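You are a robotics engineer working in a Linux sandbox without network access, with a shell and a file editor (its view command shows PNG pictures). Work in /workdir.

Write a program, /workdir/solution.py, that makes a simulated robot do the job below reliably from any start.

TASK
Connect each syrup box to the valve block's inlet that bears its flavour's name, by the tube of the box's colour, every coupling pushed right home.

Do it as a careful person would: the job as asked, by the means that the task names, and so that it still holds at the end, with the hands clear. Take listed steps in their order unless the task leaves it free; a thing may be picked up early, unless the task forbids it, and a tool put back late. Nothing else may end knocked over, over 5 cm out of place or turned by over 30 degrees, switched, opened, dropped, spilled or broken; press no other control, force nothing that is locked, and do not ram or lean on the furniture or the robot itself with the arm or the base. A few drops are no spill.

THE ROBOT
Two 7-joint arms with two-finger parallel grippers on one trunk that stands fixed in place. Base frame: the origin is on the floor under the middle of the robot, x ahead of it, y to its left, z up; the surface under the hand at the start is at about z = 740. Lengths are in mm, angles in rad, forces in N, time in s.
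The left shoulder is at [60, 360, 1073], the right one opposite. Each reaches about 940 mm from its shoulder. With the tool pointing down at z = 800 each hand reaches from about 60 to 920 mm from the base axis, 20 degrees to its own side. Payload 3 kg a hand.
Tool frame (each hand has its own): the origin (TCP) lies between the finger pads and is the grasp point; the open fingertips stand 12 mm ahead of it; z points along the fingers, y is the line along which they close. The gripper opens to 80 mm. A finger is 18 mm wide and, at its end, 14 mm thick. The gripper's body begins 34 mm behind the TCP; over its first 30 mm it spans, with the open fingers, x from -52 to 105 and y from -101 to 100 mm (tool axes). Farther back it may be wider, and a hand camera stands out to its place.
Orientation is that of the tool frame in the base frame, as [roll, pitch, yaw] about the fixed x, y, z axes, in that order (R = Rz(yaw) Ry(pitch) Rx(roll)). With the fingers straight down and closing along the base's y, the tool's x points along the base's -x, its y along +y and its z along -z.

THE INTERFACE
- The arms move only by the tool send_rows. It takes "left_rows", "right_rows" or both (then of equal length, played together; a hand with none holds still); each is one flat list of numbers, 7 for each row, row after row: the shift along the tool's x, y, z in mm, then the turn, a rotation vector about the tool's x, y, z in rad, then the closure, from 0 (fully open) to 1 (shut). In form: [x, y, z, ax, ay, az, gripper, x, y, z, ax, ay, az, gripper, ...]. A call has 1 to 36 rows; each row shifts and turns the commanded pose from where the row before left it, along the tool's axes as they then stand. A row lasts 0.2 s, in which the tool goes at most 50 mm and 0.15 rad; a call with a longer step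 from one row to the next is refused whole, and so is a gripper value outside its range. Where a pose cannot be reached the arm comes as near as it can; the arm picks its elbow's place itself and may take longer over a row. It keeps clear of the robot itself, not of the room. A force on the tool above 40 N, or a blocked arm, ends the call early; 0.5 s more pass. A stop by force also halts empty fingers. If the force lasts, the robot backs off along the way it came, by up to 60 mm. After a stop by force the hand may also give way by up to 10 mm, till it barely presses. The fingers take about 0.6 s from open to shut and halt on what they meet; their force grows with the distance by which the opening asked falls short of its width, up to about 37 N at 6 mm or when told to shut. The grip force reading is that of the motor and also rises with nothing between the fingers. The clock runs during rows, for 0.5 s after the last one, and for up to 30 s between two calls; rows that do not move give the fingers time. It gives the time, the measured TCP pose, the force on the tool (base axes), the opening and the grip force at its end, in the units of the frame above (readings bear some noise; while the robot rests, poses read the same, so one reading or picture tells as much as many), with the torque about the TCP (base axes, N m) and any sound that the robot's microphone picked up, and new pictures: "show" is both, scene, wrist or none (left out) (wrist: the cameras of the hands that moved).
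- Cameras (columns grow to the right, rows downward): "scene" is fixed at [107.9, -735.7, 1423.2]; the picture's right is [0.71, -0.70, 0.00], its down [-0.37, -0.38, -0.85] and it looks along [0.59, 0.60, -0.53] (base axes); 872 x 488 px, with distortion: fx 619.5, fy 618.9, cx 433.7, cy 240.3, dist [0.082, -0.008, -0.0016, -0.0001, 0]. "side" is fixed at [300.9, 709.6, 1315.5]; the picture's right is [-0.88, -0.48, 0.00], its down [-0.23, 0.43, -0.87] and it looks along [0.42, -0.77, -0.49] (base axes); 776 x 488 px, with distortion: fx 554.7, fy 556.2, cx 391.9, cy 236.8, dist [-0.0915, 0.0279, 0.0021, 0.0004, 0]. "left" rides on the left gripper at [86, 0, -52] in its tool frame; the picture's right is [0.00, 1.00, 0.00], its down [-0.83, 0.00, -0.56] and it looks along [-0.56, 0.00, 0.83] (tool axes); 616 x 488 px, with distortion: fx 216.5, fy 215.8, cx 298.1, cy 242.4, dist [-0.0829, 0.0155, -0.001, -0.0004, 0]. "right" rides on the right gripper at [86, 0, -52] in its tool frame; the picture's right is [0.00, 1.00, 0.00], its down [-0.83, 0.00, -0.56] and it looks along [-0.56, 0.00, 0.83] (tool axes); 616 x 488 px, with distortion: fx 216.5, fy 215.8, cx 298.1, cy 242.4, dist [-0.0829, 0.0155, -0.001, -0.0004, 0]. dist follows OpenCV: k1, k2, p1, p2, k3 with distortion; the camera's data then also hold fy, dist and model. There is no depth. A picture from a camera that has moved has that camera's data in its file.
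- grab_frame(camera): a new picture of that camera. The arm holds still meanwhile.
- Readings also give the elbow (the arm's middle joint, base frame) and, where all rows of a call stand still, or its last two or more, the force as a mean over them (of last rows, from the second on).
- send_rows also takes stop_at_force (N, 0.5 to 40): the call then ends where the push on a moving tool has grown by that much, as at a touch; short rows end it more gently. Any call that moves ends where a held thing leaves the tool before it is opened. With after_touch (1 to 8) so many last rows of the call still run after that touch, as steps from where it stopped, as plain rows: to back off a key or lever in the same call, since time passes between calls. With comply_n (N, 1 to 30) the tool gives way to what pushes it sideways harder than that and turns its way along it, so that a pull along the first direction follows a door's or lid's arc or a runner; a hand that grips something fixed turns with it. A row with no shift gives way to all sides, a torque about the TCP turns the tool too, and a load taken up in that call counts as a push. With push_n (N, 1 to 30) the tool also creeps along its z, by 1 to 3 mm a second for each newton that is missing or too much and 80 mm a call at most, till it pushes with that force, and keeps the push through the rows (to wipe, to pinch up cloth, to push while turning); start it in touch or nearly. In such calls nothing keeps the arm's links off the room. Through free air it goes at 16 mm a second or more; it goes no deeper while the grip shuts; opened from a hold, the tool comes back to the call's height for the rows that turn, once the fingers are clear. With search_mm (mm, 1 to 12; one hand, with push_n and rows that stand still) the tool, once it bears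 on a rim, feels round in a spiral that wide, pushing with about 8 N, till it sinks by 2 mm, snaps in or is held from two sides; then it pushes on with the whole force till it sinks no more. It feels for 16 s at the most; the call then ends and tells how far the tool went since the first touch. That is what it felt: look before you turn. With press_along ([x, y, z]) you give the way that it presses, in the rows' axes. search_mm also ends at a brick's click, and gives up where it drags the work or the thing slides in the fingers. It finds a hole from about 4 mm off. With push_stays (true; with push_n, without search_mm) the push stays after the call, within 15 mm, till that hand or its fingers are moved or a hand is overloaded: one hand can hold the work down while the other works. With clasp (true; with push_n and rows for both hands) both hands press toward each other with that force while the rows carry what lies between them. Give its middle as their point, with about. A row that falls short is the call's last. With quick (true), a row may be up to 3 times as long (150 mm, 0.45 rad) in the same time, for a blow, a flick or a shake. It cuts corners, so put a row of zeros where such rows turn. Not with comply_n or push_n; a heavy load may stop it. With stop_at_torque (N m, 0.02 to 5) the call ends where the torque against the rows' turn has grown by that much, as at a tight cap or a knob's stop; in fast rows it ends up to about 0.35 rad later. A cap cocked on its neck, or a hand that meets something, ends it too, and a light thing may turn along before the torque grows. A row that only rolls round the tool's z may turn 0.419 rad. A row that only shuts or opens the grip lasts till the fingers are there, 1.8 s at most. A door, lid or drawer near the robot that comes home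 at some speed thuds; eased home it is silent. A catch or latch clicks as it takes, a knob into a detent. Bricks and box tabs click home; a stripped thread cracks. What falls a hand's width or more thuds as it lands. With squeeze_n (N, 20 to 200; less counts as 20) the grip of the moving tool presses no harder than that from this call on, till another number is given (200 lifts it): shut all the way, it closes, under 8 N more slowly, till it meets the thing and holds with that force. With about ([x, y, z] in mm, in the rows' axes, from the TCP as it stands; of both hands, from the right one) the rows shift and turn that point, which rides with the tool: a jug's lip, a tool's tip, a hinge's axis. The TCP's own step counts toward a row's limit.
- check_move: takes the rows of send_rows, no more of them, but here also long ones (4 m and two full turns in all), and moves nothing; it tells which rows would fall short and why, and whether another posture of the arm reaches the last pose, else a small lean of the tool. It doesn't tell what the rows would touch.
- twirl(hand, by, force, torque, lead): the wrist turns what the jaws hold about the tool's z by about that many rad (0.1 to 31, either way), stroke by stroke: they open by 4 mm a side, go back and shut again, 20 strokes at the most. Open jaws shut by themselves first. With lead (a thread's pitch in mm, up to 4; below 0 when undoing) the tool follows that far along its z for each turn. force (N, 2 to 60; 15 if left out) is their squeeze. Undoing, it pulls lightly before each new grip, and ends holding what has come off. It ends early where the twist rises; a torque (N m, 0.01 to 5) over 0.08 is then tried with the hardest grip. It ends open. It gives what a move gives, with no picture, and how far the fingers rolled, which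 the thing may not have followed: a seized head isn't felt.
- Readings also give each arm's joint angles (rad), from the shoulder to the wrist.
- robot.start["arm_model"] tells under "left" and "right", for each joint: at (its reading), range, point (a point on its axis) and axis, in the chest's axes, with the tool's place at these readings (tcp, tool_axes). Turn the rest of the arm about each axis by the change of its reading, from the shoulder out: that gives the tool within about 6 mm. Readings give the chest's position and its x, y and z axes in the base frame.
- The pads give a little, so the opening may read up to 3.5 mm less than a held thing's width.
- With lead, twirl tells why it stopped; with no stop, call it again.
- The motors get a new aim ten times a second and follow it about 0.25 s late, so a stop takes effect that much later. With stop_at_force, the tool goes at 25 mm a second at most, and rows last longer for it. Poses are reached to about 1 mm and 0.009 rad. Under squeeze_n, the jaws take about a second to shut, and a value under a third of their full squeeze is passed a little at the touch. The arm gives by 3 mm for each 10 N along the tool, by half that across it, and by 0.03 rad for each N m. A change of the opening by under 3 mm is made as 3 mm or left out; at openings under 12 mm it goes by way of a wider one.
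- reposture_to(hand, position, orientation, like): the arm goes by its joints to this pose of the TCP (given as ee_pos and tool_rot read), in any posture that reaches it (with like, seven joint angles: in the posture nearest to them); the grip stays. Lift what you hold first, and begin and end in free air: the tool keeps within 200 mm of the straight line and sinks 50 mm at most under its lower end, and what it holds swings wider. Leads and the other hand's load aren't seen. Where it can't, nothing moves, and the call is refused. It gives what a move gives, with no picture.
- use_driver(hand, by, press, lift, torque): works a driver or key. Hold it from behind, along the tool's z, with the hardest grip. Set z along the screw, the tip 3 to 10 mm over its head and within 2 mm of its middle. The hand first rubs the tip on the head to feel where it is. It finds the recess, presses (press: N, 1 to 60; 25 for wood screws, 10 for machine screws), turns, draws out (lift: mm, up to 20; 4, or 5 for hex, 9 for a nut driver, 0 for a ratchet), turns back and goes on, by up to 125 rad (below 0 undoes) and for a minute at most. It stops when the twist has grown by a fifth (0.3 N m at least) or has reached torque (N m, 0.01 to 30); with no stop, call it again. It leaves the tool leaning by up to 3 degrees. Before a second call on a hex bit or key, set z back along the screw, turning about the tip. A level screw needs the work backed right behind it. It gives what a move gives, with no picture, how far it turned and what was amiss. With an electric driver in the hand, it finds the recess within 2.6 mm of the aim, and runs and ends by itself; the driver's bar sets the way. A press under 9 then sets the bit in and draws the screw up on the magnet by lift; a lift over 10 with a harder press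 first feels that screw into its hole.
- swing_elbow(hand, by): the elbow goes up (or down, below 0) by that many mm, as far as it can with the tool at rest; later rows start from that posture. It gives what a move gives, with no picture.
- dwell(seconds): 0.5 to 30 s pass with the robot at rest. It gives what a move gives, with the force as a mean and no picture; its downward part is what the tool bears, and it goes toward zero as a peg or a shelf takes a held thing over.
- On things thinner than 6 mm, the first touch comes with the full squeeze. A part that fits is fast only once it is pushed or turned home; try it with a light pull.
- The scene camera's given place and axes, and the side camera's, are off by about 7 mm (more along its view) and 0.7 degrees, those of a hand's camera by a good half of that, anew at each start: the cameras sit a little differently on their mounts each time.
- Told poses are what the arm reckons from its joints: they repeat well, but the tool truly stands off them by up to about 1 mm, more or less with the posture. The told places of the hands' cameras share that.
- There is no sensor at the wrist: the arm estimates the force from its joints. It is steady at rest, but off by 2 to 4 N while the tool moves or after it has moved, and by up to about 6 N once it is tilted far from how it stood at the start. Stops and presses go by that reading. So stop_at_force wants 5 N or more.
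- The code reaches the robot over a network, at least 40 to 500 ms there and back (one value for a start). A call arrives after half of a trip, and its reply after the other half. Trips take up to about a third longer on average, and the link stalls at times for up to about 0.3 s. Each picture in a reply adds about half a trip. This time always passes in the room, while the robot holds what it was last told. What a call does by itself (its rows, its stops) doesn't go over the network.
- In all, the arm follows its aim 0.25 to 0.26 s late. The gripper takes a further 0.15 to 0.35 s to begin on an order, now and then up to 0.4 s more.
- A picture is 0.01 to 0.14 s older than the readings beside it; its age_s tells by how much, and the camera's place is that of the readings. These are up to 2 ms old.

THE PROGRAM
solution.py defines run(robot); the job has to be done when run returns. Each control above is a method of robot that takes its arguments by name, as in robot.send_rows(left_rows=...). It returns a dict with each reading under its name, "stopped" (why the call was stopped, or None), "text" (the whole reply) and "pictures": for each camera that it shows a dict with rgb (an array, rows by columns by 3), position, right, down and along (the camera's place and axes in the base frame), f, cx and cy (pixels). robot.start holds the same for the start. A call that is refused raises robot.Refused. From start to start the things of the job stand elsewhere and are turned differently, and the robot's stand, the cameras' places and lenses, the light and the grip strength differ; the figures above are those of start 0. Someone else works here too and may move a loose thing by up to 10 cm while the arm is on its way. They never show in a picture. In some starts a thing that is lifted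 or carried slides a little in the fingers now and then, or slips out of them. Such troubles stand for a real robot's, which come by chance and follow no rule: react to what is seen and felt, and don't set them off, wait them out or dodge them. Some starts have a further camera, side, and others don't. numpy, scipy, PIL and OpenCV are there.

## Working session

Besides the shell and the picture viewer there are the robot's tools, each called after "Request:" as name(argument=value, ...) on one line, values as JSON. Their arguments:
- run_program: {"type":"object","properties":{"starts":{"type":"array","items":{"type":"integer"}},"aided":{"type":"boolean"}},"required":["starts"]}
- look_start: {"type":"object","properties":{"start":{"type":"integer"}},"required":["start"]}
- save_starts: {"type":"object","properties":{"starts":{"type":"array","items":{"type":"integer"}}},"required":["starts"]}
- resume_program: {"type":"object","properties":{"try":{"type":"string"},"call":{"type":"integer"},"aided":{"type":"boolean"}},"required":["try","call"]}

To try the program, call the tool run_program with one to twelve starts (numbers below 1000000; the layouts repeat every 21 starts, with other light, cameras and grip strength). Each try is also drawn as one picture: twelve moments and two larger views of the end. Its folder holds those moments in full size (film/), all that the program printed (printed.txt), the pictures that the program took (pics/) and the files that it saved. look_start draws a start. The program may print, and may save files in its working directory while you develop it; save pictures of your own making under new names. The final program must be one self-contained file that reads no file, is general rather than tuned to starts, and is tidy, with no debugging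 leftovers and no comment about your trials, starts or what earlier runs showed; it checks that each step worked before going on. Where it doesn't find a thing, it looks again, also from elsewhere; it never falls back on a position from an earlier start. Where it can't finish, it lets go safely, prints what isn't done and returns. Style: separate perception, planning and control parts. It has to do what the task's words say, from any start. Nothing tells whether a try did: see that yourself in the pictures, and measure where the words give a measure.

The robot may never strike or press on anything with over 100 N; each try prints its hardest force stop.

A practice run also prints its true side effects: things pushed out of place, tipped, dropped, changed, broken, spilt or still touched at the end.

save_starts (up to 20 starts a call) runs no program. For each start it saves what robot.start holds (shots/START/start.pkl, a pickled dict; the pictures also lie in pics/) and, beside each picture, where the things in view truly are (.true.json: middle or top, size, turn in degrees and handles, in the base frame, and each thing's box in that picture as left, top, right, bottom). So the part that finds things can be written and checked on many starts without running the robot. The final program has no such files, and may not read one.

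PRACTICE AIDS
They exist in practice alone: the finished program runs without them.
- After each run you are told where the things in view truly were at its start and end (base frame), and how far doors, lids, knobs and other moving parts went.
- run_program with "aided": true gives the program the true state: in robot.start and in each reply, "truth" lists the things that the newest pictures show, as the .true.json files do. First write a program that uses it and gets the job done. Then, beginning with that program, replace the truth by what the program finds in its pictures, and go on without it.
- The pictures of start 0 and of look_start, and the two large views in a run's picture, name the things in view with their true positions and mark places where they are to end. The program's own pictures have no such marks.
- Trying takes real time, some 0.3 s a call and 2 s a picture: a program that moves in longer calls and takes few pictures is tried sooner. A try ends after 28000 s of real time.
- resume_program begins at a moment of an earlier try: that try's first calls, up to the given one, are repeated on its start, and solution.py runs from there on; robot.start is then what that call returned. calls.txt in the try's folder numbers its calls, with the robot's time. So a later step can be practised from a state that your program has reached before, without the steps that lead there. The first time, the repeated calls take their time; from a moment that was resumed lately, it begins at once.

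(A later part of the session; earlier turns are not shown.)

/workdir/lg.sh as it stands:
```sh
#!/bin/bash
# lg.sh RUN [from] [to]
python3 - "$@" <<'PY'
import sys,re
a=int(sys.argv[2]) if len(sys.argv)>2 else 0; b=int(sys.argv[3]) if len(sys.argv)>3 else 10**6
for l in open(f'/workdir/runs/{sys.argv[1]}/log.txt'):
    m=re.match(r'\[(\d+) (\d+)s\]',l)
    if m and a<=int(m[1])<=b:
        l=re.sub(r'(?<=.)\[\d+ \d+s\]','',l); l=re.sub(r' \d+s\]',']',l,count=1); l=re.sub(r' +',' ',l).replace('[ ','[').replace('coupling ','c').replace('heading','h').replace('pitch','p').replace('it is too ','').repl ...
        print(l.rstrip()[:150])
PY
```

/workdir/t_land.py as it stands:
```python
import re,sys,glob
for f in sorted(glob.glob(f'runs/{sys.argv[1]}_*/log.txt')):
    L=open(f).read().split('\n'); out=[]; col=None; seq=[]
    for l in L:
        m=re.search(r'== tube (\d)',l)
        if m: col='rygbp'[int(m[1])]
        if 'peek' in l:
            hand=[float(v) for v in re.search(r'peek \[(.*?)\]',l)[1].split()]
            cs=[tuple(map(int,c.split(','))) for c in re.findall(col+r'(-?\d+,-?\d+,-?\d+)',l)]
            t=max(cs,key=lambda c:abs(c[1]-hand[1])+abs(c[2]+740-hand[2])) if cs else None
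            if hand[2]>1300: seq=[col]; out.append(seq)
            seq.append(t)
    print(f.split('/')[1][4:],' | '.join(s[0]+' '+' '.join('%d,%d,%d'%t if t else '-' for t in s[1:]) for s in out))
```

Request:
run_program(starts=[12,17,18,84,85,86,90,91,92,95,97,100], aided=true)

```text
start 12: the program ran to its end; ended at 4668 s after 1552 calls; force stops 0; side effects: none; picture: runs/034_start12/film.png
truly, at the start (base frame, mm): red tube middle [718.0, 88.0, 746.0]; red coupling middle [722.0, 359.0, 748.0], turned 137.0 degrees; red coupling middle [765.0, -180.0, 749.0], turned -75.0 degrees; yellow tube middle [627.0, -99.0, 748.0]; yellow coupling middle [586.0, 171.0, 748.0], turned -167.0 degrees; yellow coupling middle [654.0, -372.0, 748.0], turned 1.0 degrees; green tube middle [753.0, -103.0, 745.0]; green coupling middle [777.0, 169.0, 749.0], turned -101.0 degrees; green coupling middle [750.0, -377.0, 748.0], turned 32.0 degrees; blue tube middle [744.0, -10.0, 746.0]; blue coupling middle [755.0, 263.0, 748.0], turned -178.0 degrees; blue coupling middle [715.0, -283.0, 748.0], turned -7.0 degrees; purple tube middle [677.0, 11.0, 748.0]; purple coupling middle [698.0, 284.0, 748.0], turned 180.0 degrees; purple coupling middle [630.0, -258.0, 749.0], turned -16.0 degrees; lagoon syrup box middle [880.0, -230.0, 840.0], turned -90.0 degrees
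truly, at the end (base frame, mm): red tube middle [657.0, 189.0, 765.0]; red coupling middle [783.0, 34.0, 792.0], turned 75.0 degrees; red coupling middle [773.0, 353.0, 792.0], turned 102.0 degrees; yellow tube middle [689.0, -26.0, 744.0]; yellow coupling middle [647.0, 245.0, 749.0], turned 40.0 degrees; yellow coupling middle [731.0, -297.0, 749.0], turned 149.0 degrees; green tube middle [656.0, -8.0, 764.0]; green coupling middle [784.0, 130.0, 792.0], turned 83.0 degrees; green coupling middle [784.0, -134.0, 792.0], turned -102.0 degrees; blue tube middle [649.0, -120.0, 765.0]; blue coupling middle [783.0, -230.0, 792.0], turned 88.0 degrees; blue coupling middle [783.0, -8.0, 792.0], turned 91.0 degrees; purple tube middle [658.0, -219.0, 767.0]; purple coupling middle [794.0, -349.0, 792.0], turned 84.0 degrees; purple coupling middle [784.0, -92.0, 792.0], turned 101.0 degrees
[164] Looking again, since the tube is caught on something.
[286] Looking again, since the tube slipped out of the fingers.
[1082] Looking again, since the coupling could not be freed.
[1118] Looking again, since the coupling could not be freed.
[1155] Looking again, since the coupling could not be freed.
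[1192] Looking again, since the coupling could not be freed.
[1229] Looking again, since the coupling could not be freed.
[1266] Looking again, since the coupling could not be freed.
[1301] Looking again, since the coupling could not be freed.
[1339] Looking again, since the coupling could not be freed.
[1375] Looking again, since the coupling could not be freed.
[1412] Looking again, since the coupling could not be freed.
[1448] Looking again, since the coupling could not be freed.
[1552] Not done: the tube of box 2 from the left is not in its box.
[1552] Not done: the tube of box 2 from the left is not in its inlet.

start 17: the program ran to its end; ended at 3381 s after 1231 calls; force stops 1, the hardest at 40 N; side effects: w lagoon tube a on the floor; w lagoon tube b on the floor; picture: runs/034_start17/film.png
truly, at the start (base frame, mm): red tube middle [736.0, 42.0, 744.0]; red coupling middle [741.0, 316.0, 748.0], turned 93.0 degrees; red coupling middle [731.0, -232.0, 748.0], turned 7.0 degrees; yellow tube middle [623.0, -167.0, 744.0]; yellow coupling middle [646.0, 107.0, 748.0], turned 3.0 degrees; yellow coupling middle [597.0, -439.0, 748.0], turned 152.0 degrees; green tube middle [756.0, -146.0, 744.0]; green coupling middle [765.0, 127.0, 748.0], turned 94.0 degrees; green coupling middle [744.0, -420.0, 748.0], turned 7.0 degrees; blue tube middle [678.0, -89.0, 744.0]; blue coupling middle [689.0, 185.0, 748.0], turned 33.0 degrees; blue coupling middle [664.0, -362.0, 748.0], turned 103.0 degrees; purple tube middle [665.0, 5.0, 746.0]; purple coupling middle [659.0, 279.0, 748.0], turned 18.0 degrees; purple coupling middle [686.0, -268.0, 748.0], turned -85.0 degrees; lagoon syrup box middle [880.0, -280.0, 840.0], turned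 -90.0 degrees
truly, at the end (base frame, mm): red tube middle [660.0, 142.0, 769.0]; red coupling middle [784.0, -16.0, 792.0], turned -45.0 degrees; red coupling middle [780.0, 300.0, 792.0], turned 89.0 degrees; yellow tube middle [658.0, 46.0, 771.0]; yellow coupling middle [784.0, -100.0, 792.0], turned 90.0 degrees; yellow coupling middle [784.0, 191.0, 792.0], turned 89.0 degrees; green tube middle [655.0, -56.0, 765.0]; green coupling middle [784.0, 80.0, 792.0], turned -89.0 degrees; green coupling middle [784.0, -184.0, 792.0], turned -91.0 degrees; blue tube middle [533.0, -291.0, 5.0]; blue coupling middle [267.0, -317.0, 9.0], turned -47.0 degrees; blue coupling middle [782.0, -186.0, 9.0], turned 33.0 degrees; purple tube middle [653.0, -267.0, 767.0]; purple coupling middle [784.0, -390.0, 792.0], turned 92.0 degrees; purple coupling middle [784.0, -142.0, 792.0], turned 86.0 degrees
[838] Looking again, since the tube slipped out of the fingers.
[1163] Looking again, since no loose end of the tube is in sight.
[1174] Looking again, since no loose end of the tube is in sight.
[1185] Looking again, since no loose end of the tube is in sight.
[1196] Looking again, since no loose end of the tube is in sight.
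[1207] Looking again, since no loose end of the tube is in sight.
[1218] Looking again, since no loose end of the tube is in sight.
[1231] Not done: the tube of box 4 from the left is not in its box.
[1231] Not done: the tube of box 4 from the left is not in its inlet.

start 18: the program ran to its end; ended at 2399 s after 707 calls; force stops 0; side effects: w berry tube a on the floor; w berry tube b on the floor; picture: runs/034_start18/film.png
truly, at the start (base frame, mm): red tube middle [746.0, -75.0, 744.0]; red coupling middle [750.0, 199.0, 748.0], turned 110.0 degrees; red coupling middle [783.0, -344.0, 748.0], turned -73.0 degrees; yellow tube middle [661.0, -232.0, 744.0]; yellow coupling middle [646.0, 41.0, 748.0], turned 5.0 degrees; yellow coupling middle [674.0, -506.0, 748.0], turned 178.0 degrees; green tube middle [767.0, -230.0, 744.0]; green coupling middle [772.0, 44.0, 748.0], turned 76.0 degrees; green coupling middle [760.0, -504.0, 748.0], turned 3.0 degrees; blue tube middle [706.0, -168.0, 744.0]; blue coupling middle [693.0, 106.0, 748.0], turned 47.0 degrees; blue coupling middle [722.0, -441.0, 748.0], turned 50.0 degrees; purple tube middle [604.0, -163.0, 744.0]; purple coupling middle [595.0, 111.0, 748.0], turned 5.0 degrees; purple coupling middle [616.0, -436.0, 748.0], turned 172.0 degrees; tonic syrup box middle [880.0, 140.0, 840.0], turned -90.0 degrees
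truly, at the end (base frame, mm): red tube middle [662.0, 92.0, 768.0]; red coupling middle [783.0, -66.0, 792.0], turned 75.0 degrees; red coupling middle [784.0, 250.0, 792.0], turned 98.0 degrees; yellow tube middle [659.0, -5.0, 766.0]; yellow coupling middle [784.0, -150.0, 792.0], turned -85.0 degrees; yellow coupling middle [784.0, 140.0, 792.0], turned 95.0 degrees; green tube middle [655.0, -102.0, 765.0]; green coupling middle [784.0, 30.0, 792.0], turned 71.0 degrees; green coupling middle [784.0, -234.0, 792.0], turned -93.0 degrees; blue tube middle [649.0, -221.0, 767.0]; blue coupling middle [784.0, -330.0, 792.0], turned 88.0 degrees; blue coupling middle [784.0, -108.0, 792.0], turned -104.0 degrees; purple tube middle [478.0, -484.0, 5.0]; purple coupling middle [227.0, -521.0, 9.0], turned -84.0 degrees; purple coupling middle [678.0, -316.0, 9.0], turned 139.0 degrees
[639] Looking again, since no loose end of the tube is in sight.
[650] Looking again, since no loose end of the tube is in sight.
[661] Looking again, since no loose end of the tube is in sight.
[672] Looking again, since no loose end of the tube is in sight.
[683] Looking again, since no loose end of the tube is in sight.
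[694] Looking again, since no loose end of the tube is in sight.
[707] Not done: the tube of box 5 from the left is not in its box.
[707] Not done: the tube of box 5 from the left is not in its inlet.

start 84: the program ran to its end; ended at 1832 s after 636 calls; force stops 0; side effects: none; picture: runs/034_start84/film.png
truly, at the start (base frame, mm): red tube middle [730.0, 8.0, 744.0]; red coupling middle [718.0, 281.0, 748.0], turned 100.0 degrees; red coupling middle [769.0, -263.0, 748.0], turned 71.0 degrees; yellow tube middle [654.0, -217.0, 744.0]; yellow coupling middle [610.0, 52.0, 748.0], turned 9.0 degrees; yellow coupling middle [711.0, -484.0, 748.0], turned 50.0 degrees; green tube middle [773.0, -106.0, 744.0]; green coupling middle [749.0, 167.0, 748.0], turned 91.0 degrees; green coupling middle [794.0, -379.0, 748.0], turned 15.0 degrees; blue tube middle [698.0, -114.0, 744.0]; blue coupling middle [702.0, 160.0, 748.0], turned 43.0 degrees; blue coupling middle [711.0, -387.0, 748.0], turned 48.0 degrees; purple tube middle [649.0, 3.0, 744.0]; purple coupling middle [635.0, 276.0, 748.0], turned 17.0 degrees; purple coupling middle [643.0, -271.0, 748.0], turned -95.0 degrees; tonic syrup box middle [880.0, 190.0, 840.0], turned -90.0 degrees
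truly, at the end (base frame, mm): red tube middle [682.0, 147.0, 771.0]; red coupling middle [784.0, -16.0, 792.0], turned -44.0 degrees; red coupling middle [824.0, 305.0, 791.0], turned 95.0 degrees; yellow tube middle [658.0, 45.0, 767.0]; yellow coupling middle [784.0, -100.0, 792.0], turned -31.0 degrees; yellow coupling middle [783.0, 190.0, 792.0], turned 103.0 degrees; green tube middle [654.0, -52.0, 765.0]; green coupling middle [784.0, 80.0, 792.0], turned -89.0 degrees; green coupling middle [784.0, -184.0, 792.0], turned -91.0 degrees; blue tube middle [649.0, -172.0, 768.0]; blue coupling middle [784.0, -280.0, 792.0], turned 80.0 degrees; blue coupling middle [784.0, -58.0, 792.0], turned -99.0 degrees; purple tube middle [667.0, -270.0, 767.0]; purple coupling middle [812.0, -392.0, 792.0], turned 86.0 degrees; purple coupling middle [784.0, -142.0, 792.0], turned -114.0 degrees

start 85: the program ran to its end; ended at 1840 s after 644 calls; force stops 0; side effects: none; picture: runs/034_start85/film.png
truly, at the start (base frame, mm): red tube middle [733.0, 67.0, 744.0]; red coupling middle [746.0, 340.0, 748.0], turned 90.0 degrees; red coupling middle [720.0, -207.0, 748.0], turned 6.0 degrees; yellow tube middle [618.0, -88.0, 744.0]; yellow coupling middle [573.0, 182.0, 748.0], turned 11.0 degrees; yellow coupling middle [661.0, -359.0, 748.0], turned -175.0 degrees; green tube middle [762.0, -54.0, 744.0]; green coupling middle [760.0, 220.0, 748.0], turned 87.0 degrees; green coupling middle [762.0, -328.0, 748.0], turned 9.0 degrees; blue tube middle [707.0, -56.0, 744.0]; blue coupling middle [705.0, 218.0, 748.0], turned 22.0 degrees; blue coupling middle [707.0, -331.0, 748.0], turned 13.0 degrees; purple tube middle [662.0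, 11.0, 744.0]; purple coupling middle [656.0, 285.0, 748.0], turned 4.0 degrees; purple coupling middle [670.0, -263.0, 748.0], turned 171.0 degrees; berry syrup box middle [880.0, -348.0, 840.0], turned -94.0 degrees
truly, at the end (base frame, mm): red tube middle [662.0, 191.0, 768.0]; red coupling middle [784.0, 34.0, 792.0], turned 45.0 degrees; red coupling middle [783.0, 350.0, 791.0], turned 130.0 degrees; yellow tube middle [657.0, 95.0, 767.0]; yellow coupling middle [783.0, -50.0, 792.0], turned 52.0 degrees; yellow coupling middle [784.0, 240.0, 792.0], turned 118.0 degrees; green tube middle [654.0, -3.0, 765.0]; green coupling middle [783.0, 130.0, 792.0], turned -89.0 degrees; green coupling middle [784.0, -134.0, 792.0], turned -91.0 degrees; blue tube middle [649.0, -121.0, 769.0]; blue coupling middle [784.0, -230.0, 792.0], turned 104.0 degrees; blue coupling middle [783.0, -8.0, 792.0], turned -103.0 degrees; purple tube middle [653.0, -215.0, 766.0]; purple coupling middle [785.0, -341.0, 792.0], turned 83.0 degrees; purple coupling middle [783.0, -92.0, 792.0], turned 104.0 degrees

start 86: the program ran to its end; ended at 1917 s after 618 calls; force stops 0; side effects: none; picture: runs/034_start86/film.png
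truly, at the start (base frame, mm): red tube middle [724.0, 10.0, 744.0]; red coupling middle [727.0, 284.0, 748.0], turned 92.0 degrees; red coupling middle [720.0, -264.0, 748.0], turned 8.0 degrees; yellow tube middle [625.0, -12.0, 744.0]; yellow coupling middle [636.0, 262.0, 748.0], turned -1.0 degrees; yellow coupling middle [612.0, -286.0, 748.0], turned 173.0 degrees; green tube middle [759.0, -105.0, 744.0]; green coupling middle [762.0, 169.0, 748.0], turned 86.0 degrees; green coupling middle [753.0, -379.0, 748.0], turned 8.0 degrees; blue tube middle [691.0, -121.0, 744.0]; blue coupling middle [704.0, 153.0, 748.0], turned 20.0 degrees; blue coupling middle [678.0, -394.0, 748.0], turned 11.0 degrees; purple tube middle [677.0, 23.0, 744.0]; purple coupling middle [686.0, 296.0, 748.0], turned 1.0 degrees; purple coupling middle [670.0, -251.0, 748.0], turned 168.0 degrees; berry syrup box middle [881.0, -393.0, 840.0], turned -89.0 degrees
truly, at the end (base frame, mm): red tube middle [662.0, 142.0, 767.0]; red coupling middle [784.0, -16.0, 792.0], turned 16.0 degrees; red coupling middle [783.0, 300.0, 792.0], turned 106.0 degrees; yellow tube middle [658.0, 45.0, 765.0]; yellow coupling middle [784.0, -100.0, 792.0], turned 33.0 degrees; yellow coupling middle [783.0, 190.0, 792.0], turned 108.0 degrees; green tube middle [655.0, -53.0, 764.0]; green coupling middle [783.0, 80.0, 792.0], turned 49.0 degrees; green coupling middle [783.0, -184.0, 792.0], turned 113.0 degrees; blue tube middle [649.0, -171.0, 767.0]; blue coupling middle [784.0, -280.0, 792.0], turned 72.0 degrees; blue coupling middle [783.0, -58.0, 792.0], turned -140.0 degrees; purple tube middle [654.0, -271.0, 766.0]; purple coupling middle [785.0, -394.0, 792.0], turned 88.0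 degrees; purple coupling middle [783.0, -142.0, 792.0], turned -133.0 degrees

start 90: the program ran to its end; ended at 2204 s after 770 calls; force stops 0; side effects: w tonic tube a on the floor; w tonic tube b on the floor; picture: runs/034_start90/film.png
truly, at the start (base frame, mm): red tube middle [743.0, 141.0, 744.0]; red coupling middle [755.0, 415.0, 748.0], turned 39.0 degrees; red coupling middle [732.0, -133.0, 748.0], turned 13.0 degrees; yellow tube middle [595.0, 42.0, 744.0]; yellow coupling middle [624.0, 308.0, 748.0], turned -13.0 degrees; yellow coupling middle [649.0, -222.0, 748.0], turned 180.0 degrees; green tube middle [754.0, 19.0, 744.0]; green coupling middle [776.0, 292.0, 748.0], turned 43.0 degrees; green coupling middle [743.0, -255.0, 748.0], turned 19.0 degrees; blue tube middle [679.0, -67.0, 744.0]; blue coupling middle [701.0, 206.0, 748.0], turned 23.0 degrees; blue coupling middle [656.0, -340.0, 748.0], turned 22.0 degrees; purple tube middle [621.0, 131.0, 745.0]; purple coupling middle [680.0, 397.0, 748.0], turned 1.0 degrees; purple coupling middle [520.0, -121.0, 732.0], turned -132.0 degrees; tonic syrup box middle [880.0, 290.0, 840.0], turned -90.0 degrees
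truly, at the end (base frame, mm): red tube middle [660.0, 241.0, 769.0]; red coupling middle [784.0, 84.0, 792.0], turned 47.0 degrees; red coupling middle [779.0, 405.0, 792.0], turned -148.0 degrees; yellow tube middle [491.0, 508.0, 4.0]; yellow coupling middle [363.0, 281.0, 9.0], turned 134.0 degrees; yellow coupling middle [520.0, 774.0, 9.0], turned 1.0 degrees; green tube middle [654.0, 48.0, 765.0]; green coupling middle [784.0, 180.0, 792.0], turned -89.0 degrees; green coupling middle [784.0, -84.0, 792.0], turned -91.0 degrees; blue tube middle [649.0, -70.0, 767.0]; blue coupling middle [784.0, -180.0, 792.0], turned -39.0 degrees; blue coupling middle [784.0, 42.0, 792.0], turned 135.0 degrees; purple tube middle [654.0, -164.0, 765.0]; purple coupling middle [787.0, -292.0, 792.0], turned 73.0 degrees; purple coupling middle [784.0, -42.0, 792.0], turned 122.0 degrees
[701] Looking again, since no loose end of the tube is in sight.
[712] Looking again, since no loose end of the tube is in sight.
[723] Looking again, since no loose end of the tube is in sight.
[734] Looking again, since no loose end of the tube is in sight.
[745] Looking again, since no loose end of the tube is in sight.
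[757] Looking again, since no loose end of the tube is in sight.
[770] Not done: the tube of box 2 from the left is not in its box.
[770] Not done: the tube of box 2 from the left is not in its inlet.

start 91: the program ran to its end; ended at 1646 s after 606 calls; force stops 0; side effects: none; picture: runs/034_start91/film.png
truly, at the start (base frame, mm): red tube middle [732.0, 63.0, 744.0]; red coupling middle [739.0, 337.0, 748.0], turned 93.0 degrees; red coupling middle [724.0, -211.0, 748.0], turned 7.0 degrees; yellow tube middle [608.0, -111.0, 744.0]; yellow coupling middle [570.0, 160.0, 748.0], turned 26.0 degrees; yellow coupling middle [643.0, -383.0, 748.0], turned 164.0 degrees; green tube middle [757.0, -89.0, 744.0]; green coupling middle [765.0, 185.0, 748.0], turned 94.0 degrees; green coupling middle [747.0, -363.0, 748.0], turned 7.0 degrees; blue tube middle [699.0, -48.0, 744.0]; blue coupling middle [696.0, 226.0, 748.0], turned 25.0 degrees; blue coupling middle [701.0, -322.0, 748.0], turned 13.0 degrees; purple tube middle [630.0, 67.0, 745.0]; purple coupling middle [658.0, 339.0, 748.0], turned 1.0 degrees; purple coupling middle [564.0, -197.0, 748.0], turned -114.0 degrees; tonic syrup box middle [880.0, 240.0, 840.0], turned -90.0 degrees
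truly, at the end (base frame, mm): red tube middle [679.0, 193.0, 769.0]; red coupling middle [783.0, 34.0, 792.0], turned 82.0 degrees; red coupling middle [818.0, 354.0, 792.0], turned 99.0 degrees; yellow tube middle [657.0, 96.0, 765.0]; yellow coupling middle [783.0, -50.0, 792.0], turned 73.0 degrees; yellow coupling middle [783.0, 240.0, 792.0], turned 113.0 degrees; green tube middle [655.0, -2.0, 764.0]; green coupling middle [783.0, 130.0, 792.0], turned 20.0 degrees; green coupling middle [783.0, -134.0, 792.0], turned -104.0 degrees; blue tube middle [649.0, -121.0, 768.0]; blue coupling middle [783.0, -230.0, 792.0], turned 72.0 degrees; blue coupling middle [783.0, -8.0, 792.0], turned 120.0 degrees; purple tube middle [653.0, -217.0, 766.0]; purple coupling middle [784.0, -340.0, 792.0], turned 80.0 degrees; purple coupling middle [783.0, -92.0, 792.0], turned 105.0 degrees

start 92: the program ran to its end; ended at 1926 s after 611 calls; force stops 0; side effects: none; picture: runs/034_start92/film.png
truly, at the start (base frame, mm): red tube middle [743.0, 35.0, 744.0]; red coupling middle [768.0, 308.0, 748.0], turned 85.0 degrees; red coupling middle [718.0, -238.0, 748.0], turned 3.0 degrees; yellow tube middle [622.0, -37.0, 744.0]; yellow coupling middle [622.0, 237.0, 748.0], turned 1.0 degrees; yellow coupling middle [620.0, -311.0, 748.0], turned 175.0 degrees; green tube middle [758.0, -59.0, 744.0]; green coupling middle [770.0, 214.0, 748.0], turned 125.0 degrees; green coupling middle [744.0, -333.0, 748.0], turned 15.0 degrees; blue tube middle [703.0, -68.0, 744.0]; blue coupling middle [694.0, 205.0, 748.0], turned 27.0 degrees; blue coupling middle [711.0, -342.0, 748.0], turned 35.0 degrees; purple tube middle [652.0, 83.0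, 744.0]; purple coupling middle [641.0, 357.0, 748.0], turned 5.0 degrees; purple coupling middle [666.0, -191.0, 748.0], turned 172.0 degrees; lime syrup box middle [880.0, 130.0, 840.0], turned -90.0 degrees
truly, at the end (base frame, mm): red tube middle [663.0, 193.0, 769.0]; red coupling middle [784.0, 34.0, 792.0], turned 24.0 degrees; red coupling middle [784.0, 353.0, 792.0], turned 91.0 degrees; yellow tube middle [658.0, 95.0, 766.0]; yellow coupling middle [784.0, -50.0, 792.0], turned -40.0 degrees; yellow coupling middle [784.0, 240.0, 792.0], turned -133.0 degrees; green tube middle [655.0, -2.0, 764.0]; green coupling middle [783.0, 130.0, 792.0], turned -41.0 degrees; green coupling middle [783.0, -134.0, 792.0], turned -101.0 degrees; blue tube middle [649.0, -121.0, 767.0]; blue coupling middle [784.0, -230.0, 792.0], turned 88.0 degrees; blue coupling middle [784.0, -8.0, 792.0], turned 111.0 degrees; purple tube middle [657.0, -219.0, 766.0]; purple coupling middle [791.0, -345.0, 792.0], turned -98.0 degrees; purple coupling middle [784.0, -92.0, 792.0], turned -135.0 degrees

start 95: the program ran to its end; ended at 1893 s after 670 calls; force stops 0; side effects: none; picture: runs/034_start95/film.png
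truly, at the start (base frame, mm): red tube middle [725.0, 77.0, 744.0]; red coupling middle [730.0, 351.0, 748.0], turned 94.0 degrees; red coupling middle [721.0, -197.0, 748.0], turned 7.0 degrees; yellow tube middle [605.0, -71.0, 744.0]; yellow coupling middle [627.0, 202.0, 748.0], turned -3.0 degrees; yellow coupling middle [580.0, -344.0, 748.0], turned 170.0 degrees; green tube middle [748.0, -44.0, 744.0]; green coupling middle [743.0, 230.0, 748.0], turned 97.0 degrees; green coupling middle [750.0, -318.0, 748.0], turned 10.0 degrees; blue tube middle [693.0, -61.0, 744.0]; blue coupling middle [693.0, 213.0, 748.0], turned 24.0 degrees; blue coupling middle [693.0, -336.0, 748.0], turned 13.0 degrees; purple tube middle [631.0, 45.0, 744.0]; purple coupling middle [644.0, 319.0, 748.0], turned 0.0 degrees; purple coupling middle [620.0, -229.0, 748.0], turned 167.0 degrees; berry syrup box middle [871.0, -346.0, 840.0], turned -89.0 degrees
truly, at the end (base frame, mm): red tube middle [659.0, 182.0, 767.0]; red coupling middle [783.0, 34.0, 792.0], turned 64.0 degrees; red coupling middle [781.0, 349.0, 792.0], turned 123.0 degrees; yellow tube middle [658.0, 95.0, 766.0]; yellow coupling middle [784.0, -50.0, 792.0], turned -66.0 degrees; yellow coupling middle [784.0, 240.0, 792.0], turned 102.0 degrees; green tube middle [655.0, -2.0, 764.0]; green coupling middle [784.0, 130.0, 792.0], turned 31.0 degrees; green coupling middle [783.0, -134.0, 792.0], turned -105.0 degrees; blue tube middle [648.0, -121.0, 769.0]; blue coupling middle [783.0, -230.0, 792.0], turned 92.0 degrees; blue coupling middle [783.0, -8.0, 792.0], turned -57.0 degrees; purple tube middle [650.0, -221.0, 766.0]; purple coupling middle [775.0, -348.0, 792.0], turned 73.0 degrees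; purple coupling middle [784.0, -92.0, 792.0], turned 129.0 degrees

start 97: the program ran to its end; ended at 1970 s after 701 calls; force stops 0; side effects: none; picture: runs/034_start97/film.png
truly, at the start (base frame, mm): red tube middle [729.0, 27.0, 744.0]; red coupling middle [735.0, 301.0, 748.0], turned 93.0 degrees; red coupling middle [722.0, -247.0, 748.0], turned 7.0 degrees; yellow tube middle [654.0, -111.0, 744.0]; yellow coupling middle [640.0, 162.0, 748.0], turned 4.0 degrees; yellow coupling middle [666.0, -385.0, 748.0], turned 178.0 degrees; green tube middle [753.0, -76.0, 744.0]; green coupling middle [768.0, 197.0, 748.0], turned 93.0 degrees; green coupling middle [736.0, -350.0, 748.0], turned 6.0 degrees; blue tube middle [705.0, -89.0, 744.0]; blue coupling middle [706.0, 185.0, 748.0], turned 24.0 degrees; blue coupling middle [704.0, -363.0, 748.0], turned 13.0 degrees; purple tube middle [611.0, -34.0, 744.0]; purple coupling middle [608.0, 240.0, 748.0], turned 4.0 degrees; purple coupling middle [617.0, -308.0, 748.0], turned 170.0 degrees
truly, at the end (base frame, mm): red tube middle [675.0, 139.0, 770.0]; red coupling middle [784.0, -16.0, 792.0], turned -108.0 degrees; red coupling middle [812.0, 305.0, 792.0], turned 106.0 degrees; yellow tube middle [658.0, 45.0, 768.0]; yellow coupling middle [783.0, -100.0, 792.0], turned 71.0 degrees; yellow coupling middle [784.0, 190.0, 792.0], turned 93.0 degrees; green tube middle [654.0, -52.0, 765.0]; green coupling middle [784.0, 81.0, 792.0], turned -90.0 degrees; green coupling middle [784.0, -184.0, 792.0], turned -91.0 degrees; blue tube middle [648.0, -171.0, 768.0]; blue coupling middle [783.0, -280.0, 791.0], turned 29.0 degrees; blue coupling middle [783.0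, -58.0, 792.0], turned 102.0 degrees; purple tube middle [668.0, -265.0, 767.0]; purple coupling middle [815.0, -394.0, 792.0], turned 78.0 degrees; purple coupling middle [783.0, -142.0, 792.0], turned 110.0 degrees

start 100: the program ran to its end; ended at 1815 s after 639 calls; force stops 0; side effects: none; picture: runs/034_start100/film.png
truly, at the start (base frame, mm): red tube middle [736.0, 98.0, 744.0]; red coupling middle [753.0, 371.0, 748.0], turned 91.0 degrees; red coupling middle [718.0, -176.0, 748.0], turned 5.0 degrees; yellow tube middle [608.0, -101.0, 744.0]; yellow coupling middle [616.0, 173.0, 748.0], turned 7.0 degrees; yellow coupling middle [595.0, -374.0, 748.0], turned 56.0 degrees; green tube middle [760.0, -106.0, 744.0]; green coupling middle [755.0, 168.0, 748.0], turned 97.0 degrees; green coupling middle [764.0, -380.0, 748.0], turned 10.0 degrees; blue tube middle [696.0, -147.0, 744.0]; blue coupling middle [701.0, 127.0, 748.0], turned 23.0 degrees; blue coupling middle [690.0, -421.0, 748.0], turned 12.0 degrees; purple tube middle [631.0, 11.0, 746.0]; purple coupling middle [680.0, 280.0, 748.0], turned -2.0 degrees; purple coupling middle [537.0, -243.0, 748.0], turned -180.0 degrees; lime syrup box middle [880.0, 130.0, 840.0], turned -90.0 degrees
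truly, at the end (base frame, mm): red tube middle [662.0, 192.0, 767.0]; red coupling middle [784.0, 34.0, 792.0], turned 76.0 degrees; red coupling middle [784.0, 350.0, 792.0], turned 101.0 degrees; yellow tube middle [658.0, 94.0, 765.0]; yellow coupling middle [784.0, -50.0, 792.0], turned 56.0 degrees; yellow coupling middle [784.0, 240.0, 792.0], turned 99.0 degrees; green tube middle [655.0, -3.0, 764.0]; green coupling middle [784.0, 130.0, 792.0], turned 24.0 degrees; green coupling middle [784.0, -134.0, 792.0], turned 159.0 degrees; blue tube middle [649.0, -121.0, 768.0]; blue coupling middle [784.0, -230.0, 792.0], turned 84.0 degrees; blue coupling middle [784.0, -8.0, 792.0], turned 118.0 degrees; purple tube middle [652.0, -216.0, 766.0]; purple coupling middle [782.0, -345.0, 792.0], turned -93.0 degrees; purple coupling middle [784.0, -92.0, 792.0], turned -130.0 degrees
```

```bash
cd /workdir; python3 t_land.py 034; for r in 18 90; do echo == $r; ./lg.sh 034_start$r 0 640 | grep "scan\|==\|Look\|peek\|caught\|THUD\|STOP\|->\|hold"; done
```

```text
start100 
start12 
start17 
start18 
start84 
start85 
start86 
start90 
start91 
start92 
start95 
start97 
== 18
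[36] scan 0~:783,-341/750,198 1~:673,-503/648,42 2~[0]:762,-500/772,45 3~:721,-443/696,108 4~:615,-431/597,111
[36] == shift 4 -1 616 None -1
[44] -> [620 -631] by [90 0]
[69] scan 0~:784,-341/751,195 1~:673,-500/648,42 2~[0]:762,-497/772,45 3~:720,-443/694,108 4~:618,-629/603,-86
[69] == shift 1 1 391 None 1
[75] -> [650 406] by [-90 0]
[100] scan 0~:784,-341/750,198 1~:657,-140/649,408 2~[0]:762,-497/772,42 3~:721,-443/694,108 4~:619,-629/603,-89
[100] == shift 3 -1 616 None -1
[107] -> [704 -631] by [90 0]
[129] scan 0~:784,-341/750,198 1~:657,-140/649,408 2~[0]:762,-497/772,42 3~:706,-629/699,-89 4~:618,-629/603,-89
[129] == shift 0 1 391 None 1
[135] -> [692 421] by [-90 20]
[161] scan 0~:783,-110/694,423 1~:657,-140/649,408 2~[0]:762,-497/774,45 3~:706,-629/699,-89 4~:619,-629/603,-86
[161] == shift 2 -1 616 None -1
[165] holding 0
[166] -> [694 420] by [-90 0]
[175] -> [662 -631] by [90 20]
[203] scan 0~:720,-125/694,423 1~:657,-140/649,408 2~:664,-629/736,-95 3~[2]:706,-629/699,-89 4~:619,-629/603,-89
[203] == shift 2 1 15 None -1
[207] -> [626 45] by [-90 10]
[233] scan 0~:718,-125/694,423 1~:666,-140/649,408 2~:675,-494/625,48 3~:706,-629/697,-89 4~:621,-629/603,-89
[233] == shift 4 1 -102 656.8578229929932 -1
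[239] -> [680 -76] by [-90 0]
[264] scan 0~:717,-122/694,423 1~:660,-137/649,408 2~[4]:675,-491/625,48 3~:706,-629/699,-89 4~:616,-611/679,-74
[264] == shift 2 1 391 None 1
[269] holding 4
[270] -> [615 -613] by [90 0]
[280] -> [608 406] by [-90 0]
[307] scan 0~:717,-122/694,423 1~:654,-71/642,474 2~[4]:660,-137/609,405 3~:706,-629/699,-89 4~:616,-611/664,-77
[307] == shift 2 -1 500 None -1
[313] -> [668 -515] by [90 0]
[327] THUD
[339] scan 0~:718,-125/694,423 1~:664,-68/642,477 2~:669,-515/630,27 3~:706,-629/699,-89 4:
[339] == tube 2
[343] -> [620 9] by [-90 0]
[413] scan 0~:718,-125/693,423 1~:664,-68/642,477 3~:706,-629/699,-89 4:
[413] == tube 1
[429] peek [666 289 1296] r693,425,9 r715,-122,9 y666,270,547 y664,392,62 b698,-87,9 b705,-635,9 p227,-521,-731 p678,-316,-731
[432] peek [652 -165 876] r693,425,9 r715,-122,9 y651,-184,127 y649,336,9 b698,-87,9 b705,-635,9 p227,-521,-731 p678,-316,-731
[447] peek [740 -144 844] r693,425,9 r715,-122,9 y635,276,9 b698,-87,9 b705,-635,9 p227,-521,-731 p678,-316,-731
[486] scan 0~:718,-125/694,426 3~:706,-629/699,-89 4:
[486] == tube 3
[505] peek [650 -548 1296] r693,425,9 r715,-122,9 b648,-655,63 b650,-531,547 p227,-521,-731 p678,-316,-731
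[508] peek [651 -95 875] r693,425,9 r715,-122,9 b651,-598,9 b650,-77,126 p227,-521,-731 p678,-316,-731
[523] peek [744 -110 845] r693,425,9 r715,-122,9 b635,-538,9 p227,-521,-731 p678,-316,-731
[557] scan 0~:717,-116/694,426 4:
[557] == tube 0
[576] peek [660 337 1296] r660,319,547 r659,442,64 p227,-521,-731 p678,-316,-731
[579] peek [651 -81 875] r650,-99,126 r673,419,9 p227,-521,-731 p678,-316,-731
[595] peek [741 -64 844] r652,362,9 p227,-521,-731 p678,-316,-731
[639] scan 4:
[639] == tube 4
[639] Looking again, since no loose end of the tube is in sight.
== 90
[35] scan 0~:735,-135/754,416 1~[4]:648,-219/622,308 2~:744,-249/775,290 3~:658,-339/699,203 4~:523,-117/678,398
[35] == shift 4 -1 460 None -1
[43] -> [617 -475] by [90 0]
[68] scan 0~:735,-132/754,416 1~[4]:648,-219/622,308 2~:744,-249/774,290 3~:660,-339/699,203 4~:612,-477/627,71
[68] == shift 3 -1 460 None -1
[75] -> [665 -475] by [90 0]
[100] scan 0~:735,-132/754,416 1~[4]:648,-219/624,308 2~:744,-249/775,290 3~:664,-474/687,71 4~:612,-477/625,68
[100] == shift 0 1 540 None 1
[106] -> [659 555] by [-90 26]
[129] scan 0~:729,20/658,554 1~[4]:648,-219/622,308 2~:744,-249/775,290 3~:664,-474/688,68 4~:612,-477/625,68
[129] == shift 1 1 540 None 1
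[132] holding 4
[133] -> [614 -477] by [90 0]
[146] -> [617 555] by [-90 0]
[174] scan 0~:729,20/658,557 1~:627,14/616,557 2~:744,-249/775,290 3~:664,-474/688,68 4~:613,-474/607,71
[174] == shift 1 -1 -27 653.8895931288771 1
[180] -> [659 15] by [90 0]
[205] scan 0~:729,20/658,554 1~:663,14/615,554 2~:744,-249/777,290 3~:664,-474/687,71 4~:613,-474/607,71
[205] == shift 4 1 60 653.8895931288771 1
[211] -> [677 64] by [-90 0]
[233] scan 0~:729,20/658,554 1~:660,14/615,554 2~:744,-249/777,290 3~:666,-474/693,68 4~:612,-471/676,68
[233] == tube 2
[238] -> [665 287] by [-90 30]
[255] -> [665 347] by [-90 0]
[320] -> [647 -259] by [90 0]
[339] -> [647 -259] by [90 0]
[358] -> [653 -214] by [90 0]
[377] -> [665 -187] by [90 0]
[393] -> [593 -176] by [90 0]
[401] THUD
[438] scan 0~:703,17/657,554 1: 3~:666,-468/690,74 4~:609,-468/670,74
[438] == tube 4
[457] peek [648 -404 1297] r656,557,9 r701,14,9 y363,281,-731 y520,774,-731 b689,72,8 b663,-472,9 p647,-507,60 p649,-387,548
[460] peek [644 -28 877] r656,557,9 r701,14,9 y363,281,-731 y520,774,-731 b686,62,9 b669,-484,8 p612,-530,9 p644,-10,129
[475] peek [742 -41 847] r656,557,9 r701,14,9 y363,281,-731 y520,774,-731 b686,62,9 b669,-484,8 p602,-473,9
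[512] scan 0~:703,20/657,554 1: 3~:672,-480/688,62
[512] == tube 3
[531] peek [651 -398 1296] r678,398,9 r711,-149,8 y363,281,-731 y520,774,-731 b650,-503,63 b651,-381,546
[534] peek [645 56 877] r678,398,9 r711,-149,8 y363,281,-731 y520,774,-731 b674,-445,9 b646,73,127
[549] peek [742 41 845] r678,398,9 r711,-149,8 y363,281,-731 y520,774,-731 b634,-379,9
[591] scan 0~:709,-144/679,401 1:
[591] == shift 0 1 540 None 1
[597] -> [677 555] by [-90 0]
[619] scan 0~:697,14/676,557 1:
[619] == tube 0
[638] peek [645 485 1297] r645,467,548 r647,585,60 y363,281,-731 y520,774,-731
```

```bash
cd /workdir && ls && wc -l src/*.py && ls runs | tail -30
```

```text
__pycache__
base.py
build.sh
camu.py
dbg.py
dev.py
devsol.py
devtail.py
ed.py
exp_plug.py
exp_tail.py
final.py
kin.py
last.py
lay.py
lay2.py
lg.sh
lib.py
mock.py
mosaic.py
offl.py
pic.py
pics
runs
sheet.py
shots
solution.py
solution_027.py
src
src_v1
src_v2
src_v3
src_v4
start0
t_arc.py
t_col.py
t_course.py
t_edge.py
t_hand.py
t_land.py
t_map.py
t_order.py
t_plan.py
t_ports.py
t_spot.py
t_surv.py
t_tubes.py
t_turn.py
t_turn2.py
t_turn3.py
t_turn4.py
t_turn5.py
t_v.py
tops.py
view
   64 src/a_head.py
   69 src/b_view.py
  198 src/c_ports.py
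   75 src/d_labels.py
  210 src/e_tubes.py
  305 src/f_scene.py
  267 src/g_grasps.py
  116 src/g_order.py
  131 src/h_arm.py
   87 src/i_eyes.py
  254 src/j_hands.py
  119 src/k_job.py
 1895 total
032_start24
032_start29
032_start32
032_start35
032_start36
032_start41
033_start12
033_start17
033_start18
033_start24
033_start35
033_start36
033_start41
033_start5
033_start52
033_start61
033_start67
033_start9
034_start100
034_start12
034_start17
034_start18
034_start84
034_start85
034_start86
034_start90
034_start91
034_start92
034_start95
034_start97
```

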